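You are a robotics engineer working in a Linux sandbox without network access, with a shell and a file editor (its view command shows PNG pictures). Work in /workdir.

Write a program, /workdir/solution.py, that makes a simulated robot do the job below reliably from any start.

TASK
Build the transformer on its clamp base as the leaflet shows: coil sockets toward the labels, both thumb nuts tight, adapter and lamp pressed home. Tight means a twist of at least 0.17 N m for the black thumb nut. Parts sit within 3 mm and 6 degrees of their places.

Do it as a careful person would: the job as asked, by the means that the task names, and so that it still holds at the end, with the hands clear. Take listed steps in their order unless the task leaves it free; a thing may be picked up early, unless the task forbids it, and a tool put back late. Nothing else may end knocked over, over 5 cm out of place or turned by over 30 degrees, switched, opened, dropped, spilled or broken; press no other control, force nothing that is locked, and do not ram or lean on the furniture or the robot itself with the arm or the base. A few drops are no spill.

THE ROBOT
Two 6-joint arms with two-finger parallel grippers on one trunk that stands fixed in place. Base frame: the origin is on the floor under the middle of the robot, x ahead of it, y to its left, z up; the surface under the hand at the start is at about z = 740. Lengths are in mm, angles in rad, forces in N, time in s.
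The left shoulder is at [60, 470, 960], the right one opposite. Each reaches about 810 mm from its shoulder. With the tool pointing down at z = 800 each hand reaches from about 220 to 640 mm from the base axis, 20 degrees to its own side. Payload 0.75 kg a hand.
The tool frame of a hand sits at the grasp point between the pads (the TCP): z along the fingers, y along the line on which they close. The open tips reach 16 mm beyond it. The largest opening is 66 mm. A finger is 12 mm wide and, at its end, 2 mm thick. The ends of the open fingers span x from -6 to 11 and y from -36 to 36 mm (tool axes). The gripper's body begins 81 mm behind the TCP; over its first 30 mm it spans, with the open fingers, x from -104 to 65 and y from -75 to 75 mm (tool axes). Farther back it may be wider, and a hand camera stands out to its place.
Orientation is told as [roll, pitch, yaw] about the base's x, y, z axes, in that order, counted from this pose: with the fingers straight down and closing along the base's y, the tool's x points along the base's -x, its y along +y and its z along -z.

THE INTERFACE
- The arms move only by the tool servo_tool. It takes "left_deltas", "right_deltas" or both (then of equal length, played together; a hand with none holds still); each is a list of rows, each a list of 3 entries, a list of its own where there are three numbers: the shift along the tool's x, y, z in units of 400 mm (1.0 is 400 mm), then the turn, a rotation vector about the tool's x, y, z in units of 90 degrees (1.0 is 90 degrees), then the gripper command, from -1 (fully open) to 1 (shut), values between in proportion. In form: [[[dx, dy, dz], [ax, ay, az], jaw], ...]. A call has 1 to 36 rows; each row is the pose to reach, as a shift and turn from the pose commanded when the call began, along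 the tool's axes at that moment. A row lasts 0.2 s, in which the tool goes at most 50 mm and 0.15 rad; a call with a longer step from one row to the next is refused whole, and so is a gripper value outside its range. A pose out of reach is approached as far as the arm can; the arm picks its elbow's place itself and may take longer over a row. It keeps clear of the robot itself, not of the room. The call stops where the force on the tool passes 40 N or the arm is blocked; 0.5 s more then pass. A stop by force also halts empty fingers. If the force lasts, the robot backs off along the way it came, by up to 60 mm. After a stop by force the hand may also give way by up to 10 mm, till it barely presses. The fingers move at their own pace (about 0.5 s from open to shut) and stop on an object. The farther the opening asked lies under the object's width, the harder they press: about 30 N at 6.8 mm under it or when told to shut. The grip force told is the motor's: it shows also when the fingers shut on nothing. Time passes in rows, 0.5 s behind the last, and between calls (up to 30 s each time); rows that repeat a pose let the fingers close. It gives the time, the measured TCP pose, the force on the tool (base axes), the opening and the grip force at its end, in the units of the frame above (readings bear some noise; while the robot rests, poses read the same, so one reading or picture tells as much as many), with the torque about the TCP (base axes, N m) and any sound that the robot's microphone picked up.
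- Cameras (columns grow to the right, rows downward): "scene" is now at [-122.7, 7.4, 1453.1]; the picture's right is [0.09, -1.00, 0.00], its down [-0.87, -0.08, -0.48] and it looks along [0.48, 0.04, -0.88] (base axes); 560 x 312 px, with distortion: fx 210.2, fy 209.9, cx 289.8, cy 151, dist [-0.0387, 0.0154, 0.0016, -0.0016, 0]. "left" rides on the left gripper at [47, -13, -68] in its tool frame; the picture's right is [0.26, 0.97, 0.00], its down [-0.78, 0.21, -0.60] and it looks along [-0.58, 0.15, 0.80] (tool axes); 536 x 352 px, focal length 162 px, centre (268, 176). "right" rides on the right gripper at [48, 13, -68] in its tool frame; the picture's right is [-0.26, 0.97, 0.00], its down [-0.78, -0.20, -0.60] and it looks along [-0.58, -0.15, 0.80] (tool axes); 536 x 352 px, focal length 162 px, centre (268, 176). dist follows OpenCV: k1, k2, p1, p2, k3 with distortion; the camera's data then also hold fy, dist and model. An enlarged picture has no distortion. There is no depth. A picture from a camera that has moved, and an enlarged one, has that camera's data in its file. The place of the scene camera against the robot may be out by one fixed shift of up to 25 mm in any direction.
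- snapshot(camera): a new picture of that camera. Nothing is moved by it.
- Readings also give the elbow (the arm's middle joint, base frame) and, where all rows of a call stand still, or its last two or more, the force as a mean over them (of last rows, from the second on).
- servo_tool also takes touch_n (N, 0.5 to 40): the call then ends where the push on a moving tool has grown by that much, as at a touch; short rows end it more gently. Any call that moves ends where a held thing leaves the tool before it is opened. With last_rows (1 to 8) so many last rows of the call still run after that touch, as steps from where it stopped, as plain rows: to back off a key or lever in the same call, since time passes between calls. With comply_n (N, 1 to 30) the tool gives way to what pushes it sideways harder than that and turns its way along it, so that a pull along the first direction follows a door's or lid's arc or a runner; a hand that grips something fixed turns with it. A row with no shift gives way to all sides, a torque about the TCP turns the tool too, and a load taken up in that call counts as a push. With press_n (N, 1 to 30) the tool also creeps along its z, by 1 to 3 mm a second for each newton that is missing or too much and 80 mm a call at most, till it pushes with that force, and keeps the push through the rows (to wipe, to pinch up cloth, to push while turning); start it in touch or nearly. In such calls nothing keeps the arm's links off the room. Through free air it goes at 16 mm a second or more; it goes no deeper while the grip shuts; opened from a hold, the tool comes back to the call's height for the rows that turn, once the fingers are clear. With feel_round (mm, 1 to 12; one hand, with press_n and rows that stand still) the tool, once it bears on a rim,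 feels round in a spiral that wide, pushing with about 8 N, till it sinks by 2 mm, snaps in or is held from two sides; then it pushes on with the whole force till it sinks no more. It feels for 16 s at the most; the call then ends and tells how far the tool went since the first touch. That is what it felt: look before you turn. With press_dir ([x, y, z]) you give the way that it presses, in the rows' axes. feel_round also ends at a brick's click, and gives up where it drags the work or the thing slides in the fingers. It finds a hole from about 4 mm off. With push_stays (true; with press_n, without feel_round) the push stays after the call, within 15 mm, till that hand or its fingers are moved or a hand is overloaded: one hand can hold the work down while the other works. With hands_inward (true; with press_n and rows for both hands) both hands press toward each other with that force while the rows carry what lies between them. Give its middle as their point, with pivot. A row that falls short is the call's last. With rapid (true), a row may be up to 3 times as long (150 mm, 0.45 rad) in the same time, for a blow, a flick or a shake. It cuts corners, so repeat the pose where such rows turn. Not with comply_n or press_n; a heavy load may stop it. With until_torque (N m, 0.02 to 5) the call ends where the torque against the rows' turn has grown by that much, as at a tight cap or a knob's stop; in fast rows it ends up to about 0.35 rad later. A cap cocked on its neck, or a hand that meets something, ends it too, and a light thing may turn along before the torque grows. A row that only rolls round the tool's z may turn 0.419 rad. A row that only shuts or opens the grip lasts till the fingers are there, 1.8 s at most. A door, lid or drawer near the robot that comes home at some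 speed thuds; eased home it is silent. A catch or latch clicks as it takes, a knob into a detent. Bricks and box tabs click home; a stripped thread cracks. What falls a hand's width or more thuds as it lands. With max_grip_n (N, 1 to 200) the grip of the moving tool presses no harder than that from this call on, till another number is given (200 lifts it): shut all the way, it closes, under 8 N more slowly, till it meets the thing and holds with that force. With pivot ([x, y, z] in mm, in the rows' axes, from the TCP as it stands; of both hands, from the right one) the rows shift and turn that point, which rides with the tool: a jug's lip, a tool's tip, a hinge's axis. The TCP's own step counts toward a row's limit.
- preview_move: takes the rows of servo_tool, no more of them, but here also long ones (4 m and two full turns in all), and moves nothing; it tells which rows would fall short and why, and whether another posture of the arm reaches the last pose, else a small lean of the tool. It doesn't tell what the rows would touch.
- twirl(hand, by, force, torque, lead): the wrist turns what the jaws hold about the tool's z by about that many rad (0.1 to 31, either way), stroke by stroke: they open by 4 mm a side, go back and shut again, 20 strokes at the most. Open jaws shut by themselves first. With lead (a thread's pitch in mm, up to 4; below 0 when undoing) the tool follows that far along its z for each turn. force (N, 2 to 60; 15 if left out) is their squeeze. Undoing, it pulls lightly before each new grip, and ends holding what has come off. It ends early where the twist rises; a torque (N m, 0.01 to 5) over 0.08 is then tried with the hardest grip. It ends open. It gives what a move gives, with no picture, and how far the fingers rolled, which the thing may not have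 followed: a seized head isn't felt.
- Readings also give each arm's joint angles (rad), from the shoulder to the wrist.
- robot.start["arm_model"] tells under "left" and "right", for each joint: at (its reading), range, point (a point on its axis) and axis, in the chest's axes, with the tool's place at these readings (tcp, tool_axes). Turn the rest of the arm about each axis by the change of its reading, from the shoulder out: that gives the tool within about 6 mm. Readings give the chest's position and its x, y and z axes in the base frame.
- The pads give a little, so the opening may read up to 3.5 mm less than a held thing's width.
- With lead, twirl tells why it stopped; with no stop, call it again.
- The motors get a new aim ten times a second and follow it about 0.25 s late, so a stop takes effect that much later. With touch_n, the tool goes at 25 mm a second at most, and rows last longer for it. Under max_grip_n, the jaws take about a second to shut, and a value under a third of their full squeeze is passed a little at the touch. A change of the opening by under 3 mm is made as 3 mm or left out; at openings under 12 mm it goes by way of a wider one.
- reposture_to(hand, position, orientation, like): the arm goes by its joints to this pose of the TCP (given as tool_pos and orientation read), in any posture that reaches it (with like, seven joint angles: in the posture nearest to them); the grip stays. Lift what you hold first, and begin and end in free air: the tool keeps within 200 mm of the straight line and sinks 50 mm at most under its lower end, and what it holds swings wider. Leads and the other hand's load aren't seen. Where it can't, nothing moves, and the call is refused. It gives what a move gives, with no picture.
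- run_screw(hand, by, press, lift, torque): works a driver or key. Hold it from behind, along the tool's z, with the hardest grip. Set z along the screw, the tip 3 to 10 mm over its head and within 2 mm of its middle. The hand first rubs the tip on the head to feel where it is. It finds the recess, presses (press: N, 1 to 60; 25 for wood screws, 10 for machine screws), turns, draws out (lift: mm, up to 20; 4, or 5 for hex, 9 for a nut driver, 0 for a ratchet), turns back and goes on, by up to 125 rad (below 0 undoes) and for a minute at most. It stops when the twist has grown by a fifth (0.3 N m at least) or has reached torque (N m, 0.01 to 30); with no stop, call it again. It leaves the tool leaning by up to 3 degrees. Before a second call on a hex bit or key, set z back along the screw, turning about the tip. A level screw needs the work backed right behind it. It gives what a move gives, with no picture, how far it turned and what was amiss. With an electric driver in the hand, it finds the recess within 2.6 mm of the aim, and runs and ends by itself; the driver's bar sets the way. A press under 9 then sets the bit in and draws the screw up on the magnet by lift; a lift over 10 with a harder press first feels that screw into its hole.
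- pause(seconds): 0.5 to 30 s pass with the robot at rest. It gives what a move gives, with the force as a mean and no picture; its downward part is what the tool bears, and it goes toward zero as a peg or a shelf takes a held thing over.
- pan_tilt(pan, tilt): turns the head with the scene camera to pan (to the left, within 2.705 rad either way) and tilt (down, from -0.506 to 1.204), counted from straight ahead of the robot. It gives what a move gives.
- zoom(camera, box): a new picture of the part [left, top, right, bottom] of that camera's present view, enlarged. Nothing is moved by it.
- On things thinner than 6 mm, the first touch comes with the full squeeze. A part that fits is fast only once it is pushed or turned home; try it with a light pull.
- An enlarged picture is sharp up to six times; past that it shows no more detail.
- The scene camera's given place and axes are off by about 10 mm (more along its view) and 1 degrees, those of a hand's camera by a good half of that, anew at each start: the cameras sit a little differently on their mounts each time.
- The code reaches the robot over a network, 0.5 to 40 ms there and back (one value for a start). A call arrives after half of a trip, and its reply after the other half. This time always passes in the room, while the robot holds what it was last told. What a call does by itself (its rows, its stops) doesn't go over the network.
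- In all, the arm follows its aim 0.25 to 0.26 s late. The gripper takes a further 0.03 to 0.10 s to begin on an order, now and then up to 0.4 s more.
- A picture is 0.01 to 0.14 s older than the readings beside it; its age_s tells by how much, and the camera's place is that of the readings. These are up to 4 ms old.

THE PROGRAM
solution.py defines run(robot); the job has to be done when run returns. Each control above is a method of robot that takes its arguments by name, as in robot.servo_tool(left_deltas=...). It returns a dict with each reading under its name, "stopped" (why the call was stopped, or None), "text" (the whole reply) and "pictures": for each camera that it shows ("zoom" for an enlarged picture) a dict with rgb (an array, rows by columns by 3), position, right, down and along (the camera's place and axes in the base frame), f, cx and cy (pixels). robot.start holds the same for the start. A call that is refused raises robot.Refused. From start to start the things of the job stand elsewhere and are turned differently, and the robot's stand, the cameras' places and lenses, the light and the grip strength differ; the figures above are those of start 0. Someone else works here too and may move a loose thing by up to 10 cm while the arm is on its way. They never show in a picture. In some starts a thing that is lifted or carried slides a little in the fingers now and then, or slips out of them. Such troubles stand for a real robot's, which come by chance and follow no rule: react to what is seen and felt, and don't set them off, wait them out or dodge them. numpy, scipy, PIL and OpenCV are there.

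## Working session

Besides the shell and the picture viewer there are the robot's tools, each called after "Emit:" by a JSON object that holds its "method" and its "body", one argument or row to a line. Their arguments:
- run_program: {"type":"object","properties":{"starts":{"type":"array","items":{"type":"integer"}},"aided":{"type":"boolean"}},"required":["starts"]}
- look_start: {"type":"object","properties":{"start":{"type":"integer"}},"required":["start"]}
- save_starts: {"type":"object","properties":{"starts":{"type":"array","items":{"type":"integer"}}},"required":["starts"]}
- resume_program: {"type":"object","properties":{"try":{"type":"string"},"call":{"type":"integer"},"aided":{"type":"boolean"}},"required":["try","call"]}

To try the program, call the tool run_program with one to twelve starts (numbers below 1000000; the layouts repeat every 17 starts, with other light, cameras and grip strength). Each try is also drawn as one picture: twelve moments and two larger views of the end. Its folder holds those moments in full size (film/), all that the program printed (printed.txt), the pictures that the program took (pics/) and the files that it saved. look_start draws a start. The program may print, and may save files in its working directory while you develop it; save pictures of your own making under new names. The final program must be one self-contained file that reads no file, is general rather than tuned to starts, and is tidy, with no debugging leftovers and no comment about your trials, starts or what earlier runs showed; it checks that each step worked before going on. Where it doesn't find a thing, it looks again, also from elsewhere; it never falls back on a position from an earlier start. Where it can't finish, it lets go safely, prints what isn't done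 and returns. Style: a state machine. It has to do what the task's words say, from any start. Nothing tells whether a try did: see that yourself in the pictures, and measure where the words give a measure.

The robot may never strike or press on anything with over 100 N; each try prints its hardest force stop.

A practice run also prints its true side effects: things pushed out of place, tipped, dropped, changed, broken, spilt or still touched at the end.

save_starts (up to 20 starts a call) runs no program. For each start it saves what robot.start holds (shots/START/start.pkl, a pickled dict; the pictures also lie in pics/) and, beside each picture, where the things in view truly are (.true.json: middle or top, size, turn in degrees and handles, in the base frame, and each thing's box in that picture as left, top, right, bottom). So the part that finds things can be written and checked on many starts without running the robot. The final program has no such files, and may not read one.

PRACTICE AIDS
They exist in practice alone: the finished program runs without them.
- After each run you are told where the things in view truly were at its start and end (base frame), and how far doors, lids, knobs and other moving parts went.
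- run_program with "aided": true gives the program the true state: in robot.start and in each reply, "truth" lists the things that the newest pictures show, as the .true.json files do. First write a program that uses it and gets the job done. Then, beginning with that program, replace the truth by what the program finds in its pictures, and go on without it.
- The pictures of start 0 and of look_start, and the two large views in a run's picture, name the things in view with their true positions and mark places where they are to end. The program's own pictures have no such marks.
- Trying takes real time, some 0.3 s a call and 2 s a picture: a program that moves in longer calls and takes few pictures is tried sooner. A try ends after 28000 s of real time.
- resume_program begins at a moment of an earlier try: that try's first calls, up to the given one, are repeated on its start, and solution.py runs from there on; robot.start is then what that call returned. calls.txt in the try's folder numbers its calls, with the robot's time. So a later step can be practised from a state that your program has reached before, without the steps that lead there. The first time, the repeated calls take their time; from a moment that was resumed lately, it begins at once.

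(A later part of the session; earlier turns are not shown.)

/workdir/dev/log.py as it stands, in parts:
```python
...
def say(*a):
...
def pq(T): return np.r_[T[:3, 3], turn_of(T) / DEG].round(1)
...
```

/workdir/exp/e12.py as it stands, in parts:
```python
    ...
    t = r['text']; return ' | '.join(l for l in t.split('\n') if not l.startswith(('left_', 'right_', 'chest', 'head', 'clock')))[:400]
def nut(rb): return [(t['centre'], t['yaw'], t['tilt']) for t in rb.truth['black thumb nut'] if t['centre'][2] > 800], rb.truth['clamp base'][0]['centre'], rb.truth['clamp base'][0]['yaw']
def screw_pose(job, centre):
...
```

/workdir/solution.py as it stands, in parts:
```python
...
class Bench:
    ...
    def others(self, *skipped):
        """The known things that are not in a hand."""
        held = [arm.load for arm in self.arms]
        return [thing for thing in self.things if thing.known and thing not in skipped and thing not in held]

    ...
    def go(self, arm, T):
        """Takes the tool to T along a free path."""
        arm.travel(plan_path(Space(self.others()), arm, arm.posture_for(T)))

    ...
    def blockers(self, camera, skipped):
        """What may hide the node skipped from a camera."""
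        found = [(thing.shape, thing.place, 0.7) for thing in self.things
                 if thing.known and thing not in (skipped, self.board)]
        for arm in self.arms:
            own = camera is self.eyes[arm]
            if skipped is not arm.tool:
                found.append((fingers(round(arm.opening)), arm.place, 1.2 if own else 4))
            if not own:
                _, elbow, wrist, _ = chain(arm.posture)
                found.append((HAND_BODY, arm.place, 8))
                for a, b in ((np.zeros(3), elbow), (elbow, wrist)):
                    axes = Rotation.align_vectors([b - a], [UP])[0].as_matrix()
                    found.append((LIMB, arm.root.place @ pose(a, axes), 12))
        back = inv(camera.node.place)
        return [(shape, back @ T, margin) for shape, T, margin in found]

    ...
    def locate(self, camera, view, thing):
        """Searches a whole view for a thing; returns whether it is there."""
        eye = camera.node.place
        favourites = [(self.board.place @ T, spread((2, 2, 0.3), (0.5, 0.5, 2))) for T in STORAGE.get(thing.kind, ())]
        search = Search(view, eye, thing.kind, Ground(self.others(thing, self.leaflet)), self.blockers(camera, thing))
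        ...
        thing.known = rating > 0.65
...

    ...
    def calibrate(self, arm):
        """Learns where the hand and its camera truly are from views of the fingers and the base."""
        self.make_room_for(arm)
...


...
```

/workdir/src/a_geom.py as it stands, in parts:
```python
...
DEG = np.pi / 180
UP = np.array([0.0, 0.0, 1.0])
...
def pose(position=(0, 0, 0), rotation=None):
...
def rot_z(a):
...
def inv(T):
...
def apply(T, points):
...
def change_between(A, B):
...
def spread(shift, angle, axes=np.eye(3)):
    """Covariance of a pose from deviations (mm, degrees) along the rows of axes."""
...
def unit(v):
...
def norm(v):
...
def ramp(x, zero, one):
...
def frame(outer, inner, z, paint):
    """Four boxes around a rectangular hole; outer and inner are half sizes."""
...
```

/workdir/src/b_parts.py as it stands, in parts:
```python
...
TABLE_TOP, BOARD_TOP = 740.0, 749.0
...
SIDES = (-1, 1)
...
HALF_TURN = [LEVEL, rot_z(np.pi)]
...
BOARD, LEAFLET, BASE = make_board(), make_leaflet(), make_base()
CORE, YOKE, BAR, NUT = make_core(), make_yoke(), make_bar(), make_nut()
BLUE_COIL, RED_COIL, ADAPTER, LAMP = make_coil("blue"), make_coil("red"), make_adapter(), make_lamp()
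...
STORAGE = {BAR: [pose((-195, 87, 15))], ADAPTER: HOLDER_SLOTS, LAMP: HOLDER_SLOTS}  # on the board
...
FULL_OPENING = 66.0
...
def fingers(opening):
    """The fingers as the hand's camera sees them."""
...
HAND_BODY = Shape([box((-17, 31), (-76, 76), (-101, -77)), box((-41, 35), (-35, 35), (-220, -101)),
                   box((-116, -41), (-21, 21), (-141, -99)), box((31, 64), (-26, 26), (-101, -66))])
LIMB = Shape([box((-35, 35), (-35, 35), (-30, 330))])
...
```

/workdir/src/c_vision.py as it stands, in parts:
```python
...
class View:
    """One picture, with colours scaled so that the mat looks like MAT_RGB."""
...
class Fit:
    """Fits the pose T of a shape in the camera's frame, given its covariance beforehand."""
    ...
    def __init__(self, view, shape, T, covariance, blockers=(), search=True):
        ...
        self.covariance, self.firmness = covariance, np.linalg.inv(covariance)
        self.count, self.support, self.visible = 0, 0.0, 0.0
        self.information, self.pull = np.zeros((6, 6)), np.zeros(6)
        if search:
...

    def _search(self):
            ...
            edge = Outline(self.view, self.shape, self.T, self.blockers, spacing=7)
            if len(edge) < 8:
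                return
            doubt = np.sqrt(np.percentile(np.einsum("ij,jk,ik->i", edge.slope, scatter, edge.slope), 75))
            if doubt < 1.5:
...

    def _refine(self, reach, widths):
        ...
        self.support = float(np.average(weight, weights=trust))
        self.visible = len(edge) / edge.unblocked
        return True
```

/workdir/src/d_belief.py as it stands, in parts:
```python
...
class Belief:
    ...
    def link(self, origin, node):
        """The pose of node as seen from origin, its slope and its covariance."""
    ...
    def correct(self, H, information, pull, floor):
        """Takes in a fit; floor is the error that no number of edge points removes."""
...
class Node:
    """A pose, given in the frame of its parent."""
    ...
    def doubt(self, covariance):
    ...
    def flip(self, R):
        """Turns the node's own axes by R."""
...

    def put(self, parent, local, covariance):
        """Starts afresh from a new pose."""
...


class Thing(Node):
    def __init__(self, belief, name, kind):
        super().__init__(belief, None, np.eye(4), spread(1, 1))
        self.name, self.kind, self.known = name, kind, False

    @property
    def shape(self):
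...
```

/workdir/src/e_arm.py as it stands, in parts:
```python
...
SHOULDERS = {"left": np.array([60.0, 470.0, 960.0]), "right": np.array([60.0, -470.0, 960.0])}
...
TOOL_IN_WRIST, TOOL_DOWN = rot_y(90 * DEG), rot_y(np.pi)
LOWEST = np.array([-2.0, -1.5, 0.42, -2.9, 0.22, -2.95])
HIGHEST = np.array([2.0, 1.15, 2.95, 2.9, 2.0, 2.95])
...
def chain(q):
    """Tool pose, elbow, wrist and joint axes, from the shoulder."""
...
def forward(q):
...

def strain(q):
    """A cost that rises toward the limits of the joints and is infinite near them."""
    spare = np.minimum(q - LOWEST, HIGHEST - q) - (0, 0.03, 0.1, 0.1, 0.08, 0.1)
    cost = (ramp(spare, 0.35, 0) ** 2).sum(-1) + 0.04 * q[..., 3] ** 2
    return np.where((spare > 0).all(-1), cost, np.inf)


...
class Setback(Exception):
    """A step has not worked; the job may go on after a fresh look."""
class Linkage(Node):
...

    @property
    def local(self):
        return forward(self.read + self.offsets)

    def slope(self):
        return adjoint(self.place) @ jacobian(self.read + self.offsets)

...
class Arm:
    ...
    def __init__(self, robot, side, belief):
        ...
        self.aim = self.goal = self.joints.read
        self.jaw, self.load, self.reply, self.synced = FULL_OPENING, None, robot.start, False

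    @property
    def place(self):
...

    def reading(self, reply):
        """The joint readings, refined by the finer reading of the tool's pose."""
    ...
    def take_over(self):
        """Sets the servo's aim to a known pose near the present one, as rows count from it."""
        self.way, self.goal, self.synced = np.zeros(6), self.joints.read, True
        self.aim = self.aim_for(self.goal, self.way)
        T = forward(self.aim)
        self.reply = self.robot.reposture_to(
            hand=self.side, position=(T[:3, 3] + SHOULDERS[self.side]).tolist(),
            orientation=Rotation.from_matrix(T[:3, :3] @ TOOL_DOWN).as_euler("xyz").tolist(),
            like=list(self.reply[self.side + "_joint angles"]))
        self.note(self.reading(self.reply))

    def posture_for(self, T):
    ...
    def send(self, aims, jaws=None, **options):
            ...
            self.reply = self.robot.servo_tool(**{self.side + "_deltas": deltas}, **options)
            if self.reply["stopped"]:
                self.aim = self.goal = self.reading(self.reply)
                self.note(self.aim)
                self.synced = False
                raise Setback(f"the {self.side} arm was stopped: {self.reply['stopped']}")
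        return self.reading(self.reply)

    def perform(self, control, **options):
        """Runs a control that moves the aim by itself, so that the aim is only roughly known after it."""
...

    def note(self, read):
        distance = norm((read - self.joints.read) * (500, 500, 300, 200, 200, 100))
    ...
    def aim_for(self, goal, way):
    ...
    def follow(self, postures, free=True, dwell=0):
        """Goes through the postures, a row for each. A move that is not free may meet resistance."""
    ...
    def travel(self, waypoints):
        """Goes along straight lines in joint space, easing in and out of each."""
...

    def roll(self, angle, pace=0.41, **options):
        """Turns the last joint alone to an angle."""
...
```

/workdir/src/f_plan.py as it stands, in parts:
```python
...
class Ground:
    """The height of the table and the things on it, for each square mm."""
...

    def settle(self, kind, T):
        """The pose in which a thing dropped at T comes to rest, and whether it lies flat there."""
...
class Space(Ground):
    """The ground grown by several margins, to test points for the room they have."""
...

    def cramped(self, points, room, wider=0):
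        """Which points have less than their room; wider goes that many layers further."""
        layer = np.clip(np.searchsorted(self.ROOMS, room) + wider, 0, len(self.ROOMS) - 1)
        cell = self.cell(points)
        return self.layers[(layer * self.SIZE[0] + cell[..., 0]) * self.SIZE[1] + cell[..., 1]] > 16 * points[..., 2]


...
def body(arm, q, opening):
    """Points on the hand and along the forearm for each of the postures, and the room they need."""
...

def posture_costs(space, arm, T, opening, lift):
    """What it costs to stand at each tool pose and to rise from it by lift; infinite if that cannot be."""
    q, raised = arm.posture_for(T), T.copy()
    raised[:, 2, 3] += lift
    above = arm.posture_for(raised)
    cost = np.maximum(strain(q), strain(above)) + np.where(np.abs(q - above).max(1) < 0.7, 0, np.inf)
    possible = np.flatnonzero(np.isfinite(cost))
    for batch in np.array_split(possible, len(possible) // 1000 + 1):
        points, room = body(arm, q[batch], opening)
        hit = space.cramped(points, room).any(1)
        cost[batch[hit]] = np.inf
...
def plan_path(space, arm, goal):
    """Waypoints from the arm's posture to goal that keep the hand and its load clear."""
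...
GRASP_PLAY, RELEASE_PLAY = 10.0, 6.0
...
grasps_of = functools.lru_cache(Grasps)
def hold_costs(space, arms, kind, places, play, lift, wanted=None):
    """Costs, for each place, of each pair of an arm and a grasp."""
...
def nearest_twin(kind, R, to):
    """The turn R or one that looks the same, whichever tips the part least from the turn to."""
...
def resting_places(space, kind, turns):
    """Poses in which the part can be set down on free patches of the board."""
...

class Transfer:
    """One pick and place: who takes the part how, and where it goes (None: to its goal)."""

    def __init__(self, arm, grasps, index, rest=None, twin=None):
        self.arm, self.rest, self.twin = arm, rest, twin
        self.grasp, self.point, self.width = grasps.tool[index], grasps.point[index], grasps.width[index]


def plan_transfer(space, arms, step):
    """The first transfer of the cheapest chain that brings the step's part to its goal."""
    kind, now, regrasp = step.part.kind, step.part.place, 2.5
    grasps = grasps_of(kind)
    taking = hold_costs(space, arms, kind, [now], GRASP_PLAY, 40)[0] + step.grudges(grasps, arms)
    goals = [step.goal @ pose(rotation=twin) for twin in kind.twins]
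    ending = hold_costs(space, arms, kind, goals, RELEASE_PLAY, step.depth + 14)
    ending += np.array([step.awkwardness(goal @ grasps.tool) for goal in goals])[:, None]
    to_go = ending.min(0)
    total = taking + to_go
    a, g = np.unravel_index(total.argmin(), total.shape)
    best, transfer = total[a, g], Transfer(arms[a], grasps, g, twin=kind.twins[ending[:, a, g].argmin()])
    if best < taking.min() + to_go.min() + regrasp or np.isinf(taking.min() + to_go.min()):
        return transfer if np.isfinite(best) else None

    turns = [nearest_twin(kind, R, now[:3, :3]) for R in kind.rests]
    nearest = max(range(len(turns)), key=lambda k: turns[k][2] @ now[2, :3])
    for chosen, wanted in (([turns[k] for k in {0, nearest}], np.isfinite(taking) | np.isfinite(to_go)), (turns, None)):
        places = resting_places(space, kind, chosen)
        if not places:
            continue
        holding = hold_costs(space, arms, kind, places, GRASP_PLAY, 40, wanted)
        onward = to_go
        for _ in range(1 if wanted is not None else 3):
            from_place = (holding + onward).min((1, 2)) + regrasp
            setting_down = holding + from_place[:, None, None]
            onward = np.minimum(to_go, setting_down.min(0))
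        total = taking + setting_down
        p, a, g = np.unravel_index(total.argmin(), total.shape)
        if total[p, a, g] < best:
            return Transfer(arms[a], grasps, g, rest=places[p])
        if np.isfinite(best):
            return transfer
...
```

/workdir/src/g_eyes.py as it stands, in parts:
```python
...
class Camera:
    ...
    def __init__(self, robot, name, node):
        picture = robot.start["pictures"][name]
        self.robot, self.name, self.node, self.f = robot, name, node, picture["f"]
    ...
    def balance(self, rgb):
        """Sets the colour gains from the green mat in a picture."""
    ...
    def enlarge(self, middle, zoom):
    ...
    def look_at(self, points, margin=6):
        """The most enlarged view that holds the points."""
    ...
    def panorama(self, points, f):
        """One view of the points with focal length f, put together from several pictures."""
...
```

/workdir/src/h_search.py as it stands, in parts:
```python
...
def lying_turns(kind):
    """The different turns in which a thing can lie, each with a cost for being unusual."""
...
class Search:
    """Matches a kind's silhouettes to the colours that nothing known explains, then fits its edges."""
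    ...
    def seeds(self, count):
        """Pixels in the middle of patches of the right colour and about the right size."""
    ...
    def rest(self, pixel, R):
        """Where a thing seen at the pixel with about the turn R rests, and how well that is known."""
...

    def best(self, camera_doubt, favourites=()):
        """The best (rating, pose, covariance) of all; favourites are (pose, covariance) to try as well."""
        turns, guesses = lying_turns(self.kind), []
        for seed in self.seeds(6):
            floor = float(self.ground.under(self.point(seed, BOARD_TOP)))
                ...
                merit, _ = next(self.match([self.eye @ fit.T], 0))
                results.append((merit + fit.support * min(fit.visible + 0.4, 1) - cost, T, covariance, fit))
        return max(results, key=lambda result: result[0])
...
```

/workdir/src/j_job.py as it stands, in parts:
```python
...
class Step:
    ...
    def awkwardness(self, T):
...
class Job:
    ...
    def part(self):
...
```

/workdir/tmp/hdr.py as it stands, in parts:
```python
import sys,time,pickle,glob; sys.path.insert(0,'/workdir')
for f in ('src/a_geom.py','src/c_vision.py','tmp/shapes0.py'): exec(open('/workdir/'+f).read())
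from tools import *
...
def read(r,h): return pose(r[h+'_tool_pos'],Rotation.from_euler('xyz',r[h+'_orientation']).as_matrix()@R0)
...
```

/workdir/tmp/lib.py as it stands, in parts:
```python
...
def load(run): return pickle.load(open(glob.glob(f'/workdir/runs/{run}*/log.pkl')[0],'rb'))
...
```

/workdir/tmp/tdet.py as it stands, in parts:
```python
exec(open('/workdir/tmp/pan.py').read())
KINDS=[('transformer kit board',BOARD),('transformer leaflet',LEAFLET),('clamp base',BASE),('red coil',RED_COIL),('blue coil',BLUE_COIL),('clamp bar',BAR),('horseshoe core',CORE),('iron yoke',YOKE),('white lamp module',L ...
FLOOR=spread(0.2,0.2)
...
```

```bash
cd /workdir && cp -r src /tmp/src_before_job && python - <<'EOF'
import re
def sub(path, old, new, count=1):
    s = open(path).read(); assert old in s, (path, old[:60]); open(path, 'w').write(s.replace(old, new, count))

# belief
sub('src/d_belief.py', '''    def put(self, parent, local, covariance):''', '''    def tie(self, local, covariance):
        """Takes in that the node can only be near a certain pose in its parent's frame."""
        firmness = np.linalg.inv(covariance)
        H = self.belief.link(self.parent, self)[1]
        self.belief.correct(H, firmness, firmness @ change_between(self.local, local), np.zeros((6, 6)))

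    def put(self, parent, local, covariance):''')

# arm
s = open('src/e_arm.py').read()
a, b = s.index('    def perform(self'), s.index('    def note(self')
s = s[:a] + s[b:]
a, b = s.index('    def settle(self'), s.index('    def roll(self')
s = s[:a] + s[b:]
open('src/e_arm.py', 'w').write(s)
sub('src/e_arm.py', '''def strain(q):
    """A cost that rises toward the limits of the joints and is infinite near them."""
    spare = np.minimum(q - LOWEST, HIGHEST - q) - (0, 0.03, 0.1, 0.1, 0.08, 0.1)
    cost = (ramp(spare, 0.35, 0) ** 2).sum(-1) + 0.04 * q[..., 3] ** 2
    return np.where((spare > 0).all(-1), cost, np.inf)''', '''def strain(q, leeway=0.0):
    """A cost that rises toward the limits of the joints and is infinite near them."""
    spare = np.minimum(q - LOWEST, HIGHEST - q) - (0, 0.03, 0.1, 0.1, 0.08, 0.1)
    cost = (ramp(spare, 0.35, 0) ** 2).sum(-1) + 0.04 * q[..., 3] ** 2
    return np.where((spare > -leeway).all(-1), cost, np.inf)''')
sub('src/e_arm.py', '''        self.jaw, self.load, self.reply, self.synced = FULL_OPENING, None, robot.start, False
''', '''        self.jaw, self.load, self.reply, self.synced = FULL_OPENING, None, robot.start, False
        self.grudges = []  # poses of the tool at which something has failed
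''')
sub('src/e_arm.py', '''    def reading(self, reply):''', '''    @property
    def twist(self):
        """The torque against a clockwise roll."""
        return -self.place[:3, 2] @ self.reply[self.side + "_wrist_torque"]

    def reading(self, reply):''')
sub('src/e_arm.py', '''        self.way, self.goal, self.synced = np.zeros(6), self.joints.read, True
        self.aim = self.aim_for(self.goal, self.way)
        T = forward(self.aim)
        self.reply = self.robot.reposture_to(
            hand=self.side, position=(T[:3, 3] + SHOULDERS[self.side]).tolist(),
            orientation=Rotation.from_matrix(T[:3, :3] @ TOOL_DOWN).as_euler("xyz").tolist(),
            like=list(self.reply[self.side + "_joint angles"]))
        self.note(self.reading(self.reply))''', '''        aim = self.aim_for(self.joints.read, np.zeros(6))
        T = forward(aim)
        try:
            self.reply = self.robot.reposture_to(
                hand=self.side, position=(T[:3, 3] + SHOULDERS[self.side]).tolist(),
                orientation=Rotation.from_matrix(T[:3, :3] @ TOOL_DOWN).as_euler("xyz").tolist(),
                like=list(self.reply[self.side + "_joint angles"]))
        except self.robot.Refused:
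            return
        self.aim, self.way, self.goal, self.synced = aim, np.zeros(6), self.joints.read, True
        self.check_stop()
        self.note(self.reading(self.reply))

    def check_stop(self):
        """After a stop the servo aims at the pose in which the arm has come to rest."""
        if self.reply["stopped"]:
            self.aim = self.goal = self.reading(self.reply)
            self.note(self.aim)
            self.synced = False
            raise Setback(f"the {self.side} arm was stopped: {self.reply['stopped']}")''')
sub('src/e_arm.py', '''            if self.reply["stopped"]:
                self.aim = self.goal = self.reading(self.reply)
                self.note(self.aim)
                self.synced = False
                raise Setback(f"the {self.side} arm was stopped: {self.reply['stopped']}")
        return self.reading(self.reply)''', '''            self.check_stop()
        return self.reading(self.reply)''')

# vision
sub('src/c_vision.py', '''        self.count, self.support, self.visible = 0, 0.0, 0.0
''', '''        self.count, self.support, self.visible, self.in_view = 0, 0.0, 0.0, 0
''')
sub('src/c_vision.py', '''        if len(edge) < 8:
            self.count, self.support = 0, 0.0
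            return False''', '''        self.in_view, self.visible = len(edge), len(edge) / max(edge.unblocked, 1)
        if len(edge) < 8:
            self.count, self.support = 0, 0.0
            return False''')
sub('src/c_vision.py', '''        self.visible = len(edge) / edge.unblocked
''', '')

# plan
sub('src/f_plan.py', '''def posture_costs(space, arm, T, opening, lift):
    """What it costs to stand at each tool pose and to rise from it by lift; infinite if that cannot be."""
    q, raised = arm.posture_for(T), T.copy()
    raised[:, 2, 3] += lift
    above = arm.posture_for(raised)
    cost = np.maximum(strain(q), strain(above)) + np.where(np.abs(q - above).max(1) < 0.7, 0, np.inf)
    possible''', '''def posture_costs(space, arm, T, opening, lift, lenient=False):
    """What it costs to stand at each tool pose and to rise from it by lift; infinite if that cannot be."""
    q, above, leeway = arm.posture_for(T), arm.posture_for(pose(lift * UP) @ T), 0.08 * lenient
    cost = np.maximum(strain(q, leeway), strain(above, leeway)) + np.where(np.abs(q - above).max(1) < 0.7 + leeway, 0, np.inf)
    for grudge in arm.grudges:
        cost += np.exp(-(((T - grudge) * (2, 2, 2, 0.02)) ** 2).sum((1, 2)))
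    possible''')
sub('src/f_plan.py', '''        hit = space.cramped(points, room).any(1)''', '''        hit = space.cramped(points[:, room > lenient], room[room > lenient], -lenient).any(1)''')
s = open('src/f_plan.py').read()
s = s[:s.index('class Transfer:')] + '''class Transfer:
    """One pick and place: who takes the part how, and whether to its seat or to a resting place."""

    def __init__(self, arm, grasps, index, to_seat=False, rest=None):
        self.arm, self.to_seat, self.rest = arm, to_seat, rest
        self.grasp, self.point, self.width = grasps.tool[index], grasps.point[index], grasps.width[index]


def cheapest(costs):
    return np.unravel_index(costs.argmin(), costs.shape)


def plan_removal(space, arms, part):
    """A transfer that only takes the part out of the way."""
    taking = hold_costs(space, arms, part.kind, [part.place], GRASP_PLAY, 40)[0]
    a, g = cheapest(taking)
    return Transfer(arms[a], grasps_of(part.kind), g) if np.isfinite(taking[a, g]) else None


def plan_transfer(space, arms, step):
    """The first transfer of the cheapest chain that brings the step's part to its seat."""
    kind, now, regrasp = step.part.kind, step.part.place, 2.5
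    grasps = grasps_of(kind)
    taking = hold_costs(space, arms, kind, [now], GRASP_PLAY, 40)[0]
    goals = [step.goal @ pose(rotation=twin) for twin in kind.twins]
    ending = hold_costs(space, arms, kind, goals, RELEASE_PLAY, step.depth + 14)
    to_go = (ending + np.array([step.awkwardness(goal @ grasps.tool) for goal in goals])[:, None]).min(0)
    a, g = cheapest(taking + to_go)
    best = taking[a, g] + to_go[a, g]
    direct = Transfer(arms[a], grasps, g, to_seat=True) if np.isfinite(best) else None
    if best <= taking.min() + to_go.min() + regrasp:
        return direct

    turns = [nearest_twin(kind, R, now[:3, :3]) for R in kind.rests]
    nearest = max(range(len(turns)), key=lambda k: turns[k][2] @ now[2, :3])
    for chosen, wanted in (([turns[k] for k in {0, nearest}], np.isfinite(taking) | np.isfinite(to_go)), (turns, None)):
        places = resting_places(space, kind, chosen)
        if not places:
            continue
        holding = hold_costs(space, arms, kind, places, GRASP_PLAY, 40, wanted)
        onward = to_go
        for _ in range(1 if wanted is not None else 3):
            from_place = (holding + onward).min((1, 2)) + regrasp
            setting_down = holding + from_place[:, None, None]
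            onward = np.minimum(to_go, setting_down.min(0))
        total = taking + setting_down
        p, a, g = cheapest(total)
        if total[p, a, g] < best:
            return Transfer(arms[a], grasps, g, rest=places[p])
        if direct:
            break
    return direct


def turning_pose(arm, nut):
    """The most upright pose of the hand around a nut, with the last joint in the middle of its range."""
    centre = nut.place[:3, 3]
    out = unit((centre - arm.root.place[:3, 3]) * (1, 1, 0))
    for lean in np.arange(0, 25, 0.5) * DEG:
        y, z = np.cross(UP, out), np.sin(lean) * out - np.cos(lean) * UP
        T = pose(centre - 13.4 * z, np.c_[np.cross(y, z), y, z])
        if arm.posture_for(T)[2] > 0.6:
            break
    return T
'''
open('src/f_plan.py', 'w').write(s)

# search
sub('src/h_search.py', '''    def best(self, camera_doubt, favourites=()):
        """The best (rating, pose, covariance) of all; favourites are (pose, covariance) to try as well."""
        turns, guesses = lying_turns(self.kind), []
        for seed in self.seeds(6):''', '''    def best(self, camera_doubt, favourites, decoys):
        """The best (rating, pose, covariance) of all.

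        favourites are (pose, covariance) to try as well; decoys are points where the thing is not."""
        turns, guesses = lying_turns(self.kind), []
        for seed in self.seeds(6 + len(decoys)):
            if any(norm(self.point(seed, decoy[2]) - decoy) < 15 for decoy in decoys):
                continue''')
sub('src/h_search.py', '''min(fit.visible + 0.4, 1) - cost, T, covariance, fit))''', '''min(fit.visible + 0.4, 1) - cost, T, covariance))''')
sub('src/d_belief.py', '''        self.name, self.kind, self.known = name, kind, False
''', '''        self.name, self.kind, self.known = name, kind, False
        self.haunts = []  # (node, pose on it, covariance): places where it may stand but could not have fallen to rest
''')
EOF
cat > src/i_bench.py <<'EOF'


# ---------------------------------------------------------------------------
# The bench: arms, cameras and things as the robot believes them to be
# ---------------------------------------------------------------------------

class Bench:
    WORK_AREA = np.array([(x, y, z) for x, z in ((190, 740), (740, 900)) for y in (-450, 490)])

    def __init__(self, robot):
        self.robot, self.belief = robot, Belief()
        self.arms = [Arm(robot, side, self.belief) for side in SHOULDERS]
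        self.eyes = {arm: Camera(robot, arm.side, arm.camera) for arm in self.arms}
        self.head = Camera(robot, "scene", Node(self.belief, None, np.eye(4), spread(1, 1)))
        self.things = [Thing(self.belief, name, kind) for name, kind in (
            ("board", BOARD), ("leaflet", LEAFLET), ("base", BASE), ("red coil", RED_COIL), ("blue coil", BLUE_COIL),
            ("bar", BAR), ("core", CORE), ("yoke", YOKE), ("lamp", LAMP), ("adapter", ADAPTER),
            ("thumb nut", NUT), ("thumb nut", NUT))]
        self.board, self.leaflet, self.base = self.things[:3]
        for thing in self.things:
            thing.haunts += [(self.board, T, spread((2, 2, 0.3), (0.5, 0.5, 2))) for T in STORAGE.get(thing.kind, ())]
        self.decoys = []  # (kind, point) of finds that a closer look did not bear out

    def others(self, *skipped):
        """The known things that are not in a hand."""
        held = [arm.load for arm in self.arms]
        return [thing for thing in self.things if thing.known and thing not in skipped and thing not in held]

    # Moving

    def go(self, arm, T):
        """Takes the tool to T along a free path."""
        arm.travel(plan_path(Space(self.others()), arm, arm.posture_for(T)))

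    def rise(self, arm, least=35.0):
        """Lifts the hand straight up, and so far that its load comes clear of what is under it."""
        if arm.load:
            skin = apply(arm.load.place, arm.load.kind.skin)
            least = max(least, (Space(self.others()).grown(skin, 3) - skin[:, 2]).max() + 10)
        heights = np.linspace(0, least, int(least / 8) + 2)[1:]
        arm.follow([raised(arm, arm.posture, height) for height in heights], dwell=1)

    def park(self, arm):
        T = pose((300, SHOULDERS[arm.side][1], 1080), TOOL_DOWN)
        if norm(arm.place[:3, 3] - T[:3, 3]) > 50:
            self.go(arm, T)

    def make_room_for(self, arm):
        for other in self.arms:
            if other is not arm:
                self.park(other)

    def view_from(self, arm, point, distance, yaw):
        """Brings the hand's camera to look at a point, from the robot's side or by yaw degrees from its own.

        Returns whether the arm can do that."""
        R = rot_z(-yaw * DEG * np.sign(SHOULDERS[arm.side][1])) @ TOOL_DOWN
        T = pose(point - R @ apply(arm.camera.local, distance * UP), R)
        space = Space(self.others())
        points, room = body(arm, arm.posture_for(T[None]), arm.opening)
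        if np.isinf(strain(arm.posture_for(T))) or space.cramped(points, np.maximum(room + 6, 18)).any():
            return False
        self.make_room_for(arm)
        arm.travel(plan_path(space, arm, arm.posture_for(T)))
        return True

    # Seeing

    def blockers(self, camera, skipped):
        """What may hide the node skipped from a camera."""
        found = [(thing.shape, thing.place, 0.7) for thing in self.things
                 if thing.known and thing not in (skipped, self.board)]
        for arm in self.arms:
            own = camera is self.eyes[arm]
            if skipped is not arm.tool:
                found.append((fingers(round(arm.opening)), arm.place, 1.2 if own else 4))
            if not own:
                _, elbow, wrist, _ = chain(arm.posture)
                found.append((HAND_BODY, arm.place, 8))
                for a, b in ((np.zeros(3), elbow), (elbow, wrist)):
                    axes = Rotation.align_vectors([b - a], [UP])[0].as_matrix()
                    found.append((LIMB, arm.root.place @ pose(a, axes), 12))
        back = inv(camera.node.place)
        return [(shape, back @ T, margin) for shape, T, margin in found]

    def fit(self, camera, view, node, shape=None):
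        """Corrects the belief if the view shows a thing about where it is expected.

        Returns the share of its edges that were found: 0 if it is not there, None if it is hidden."""
        T, H, covariance = self.belief.link(camera.node, node)
        floor = spread(0.4, 0.4) if shape else spread(0.3 if camera is self.head else 0.15, 0.2)
        covariance = covariance + floor
        fit = Fit(view, shape or node.shape, T, covariance, self.blockers(camera, node))
        change = change_between(T, fit.T)
        if fit.count < 15 or fit.support < 0.3 or change @ np.linalg.solve(covariance, change) > 40:
            return 0 if fit.in_view > 30 and fit.visible > 0.2 else None
        self.belief.correct(H, fit.information, fit.pull, floor)
        return fit.support

    def measure(self, camera, things, framed=None):
        """Fits the things in one picture that holds them all, or those framed."""
        view = camera.look_at(np.vstack([apply(thing.place, thing.shape.corners) for thing in framed or things]))
        return [self.fit(camera, view, thing) for thing in things]

    def locate(self, camera, view, thing):
        """Searches a whole view for a thing; returns whether it is there."""
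        ground = Ground(self.others(thing, self.leaflet))
        search = Search(view, camera.node.place, thing.kind, ground, self.blockers(camera, thing))
        rating, T, covariance = search.best(
            self.belief.link(self.board if self.board.known else None, camera.node)[2],
            [(node.place @ T, covariance) for node, T, covariance in thing.haunts if node.known],
            [point for kind, point in self.decoys if kind is thing.kind])
        say('   locate', camera.name, thing.name, round(rating, 2), T is not None and pq(T))  #dev
        thing.known = rating > 0.65
        if thing.known:
            thing.put(None, T, covariance)
            self.fit(camera, view, thing)
        return thing.known

    def locate_near(self, arm, thing, point, reach):
        """Searches for a thing around a point through a hand's camera."""
        camera = self.eyes[arm]
        area = point + reach * np.array([(x, y, z) for x in SIDES for y in SIDES for z in (-0.1, 0.3)])
        return self.locate(camera, camera.panorama(area, 2.5 * norm(point - arm.camera.place[:3, 3])), thing)

    def aim_head(self, pan, tilt):
        self.robot.pan_tilt(pan=pan, tilt=tilt)
        told = View(self.robot.snapshot(camera="scene")["pictures"]["scene"]).told
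        self.head.node.put(None, told, spread(12, 1.2))

    def survey(self):
        """Checks the loose things in the head camera's view, and searches it for those that are missing."""
        view = self.head.panorama(self.WORK_AREA, 1150)
        for thing in self.others():
            if thing is self.board:
                self.fit(self.head, view, thing)
            elif not thing.parent:
                thing.doubt(spread((2, 2, 0), (0, 0, 2), thing.place))
                seen = self.fit(self.head, view, thing)
                thing.known = seen is None or seen > 0.5
        for thing in self.things:
            if not thing.known and self.locate(self.head, view, thing) and thing is self.base:
                self.board.flip(HALF_TURN[int(thing.place[:3, 1] @ self.board.place[:3, 1] < 0)])

    def hunt(self, thing):
        """Searches for a thing through the hands' cameras, also behind what hides it from the head."""
        behind = self.base.place[:3, 3] + (80, 0, 0) if self.base.known else np.array([500, 0, BOARD_TOP])
        for arm in self.arms:
            side = np.sign(SHOULDERS[arm.side][1])
            for point, yaw in ((behind + (0, 60 * side, 0), 90), ((520, 280 * side, BOARD_TOP), 45),
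                               ((330, 280 * side, BOARD_TOP), 90), ((330, 60 * side, BOARD_TOP), 90)):
                if any(self.view_from(arm, np.array(point), distance, yaw) for distance in (270, 330)):
                    if self.locate_near(arm, thing, np.array(point), 140):
                        return True
        return False

    def see_fingers(self, arm):
        camera, shape = self.eyes[arm], fingers(round(arm.opening, 1))
        self.fit(camera, camera.look_at(apply(arm.place, shape.point), 12), arm.tool, shape)

    def calibrate(self, arm):
        """Learns where the hand and its camera truly are from views of the fingers and the base."""
        camera, point = self.eyes[arm], self.base.place[:3, 3] + (-20, 30 * np.sign(SHOULDERS[arm.side][1]), 40)
        for distance, yaw in ((340, 35), (290, 90), (280, 0)):
            if self.view_from(arm, point, distance, yaw):
                wide = camera.enlarge(camera.size / 2, 1)
                camera.balance(wide["rgb"])
                self.see_fingers(arm)
                self.fit(camera, View(wide, camera.gain), self.board)
                self.measure(camera, [self.base])
EOF
python - <<'EOF'
def sub(path, old, new, count=1):
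    s = open(path).read(); assert old in s, (path, old[:60]); open(path, 'w').write(s.replace(old, new, count))
sub('/workdir/src/f_plan.py', '''    def cramped(self, points, room, wider=0):
        """Which points have less than their room; wider goes that many layers further."""
        layer = np.clip(np.searchsorted(self.ROOMS, room) + wider, 0, len(self.ROOMS) - 1)
        cell = self.cell(points)
        return self.layers[(layer * self.SIZE[0] + cell[..., 0]) * self.SIZE[1] + cell[..., 1]] > 16 * points[..., 2]
''', '''    def grown(self, points, room, wider=0):
        """The height under points of the ground grown by room; wider goes that many layers further."""
        layer = np.clip(np.searchsorted(self.ROOMS, room) + wider, 0, len(self.ROOMS) - 1)
        cell = self.cell(points)
        return self.layers[(layer * self.SIZE[0] + cell[..., 0]) * self.SIZE[1] + cell[..., 1]] / np.float32(16)

    def cramped(self, points, room, wider=0):
        return self.grown(points, room, wider) > points[..., 2]
''')
EOF
```

```text
(no output)
```

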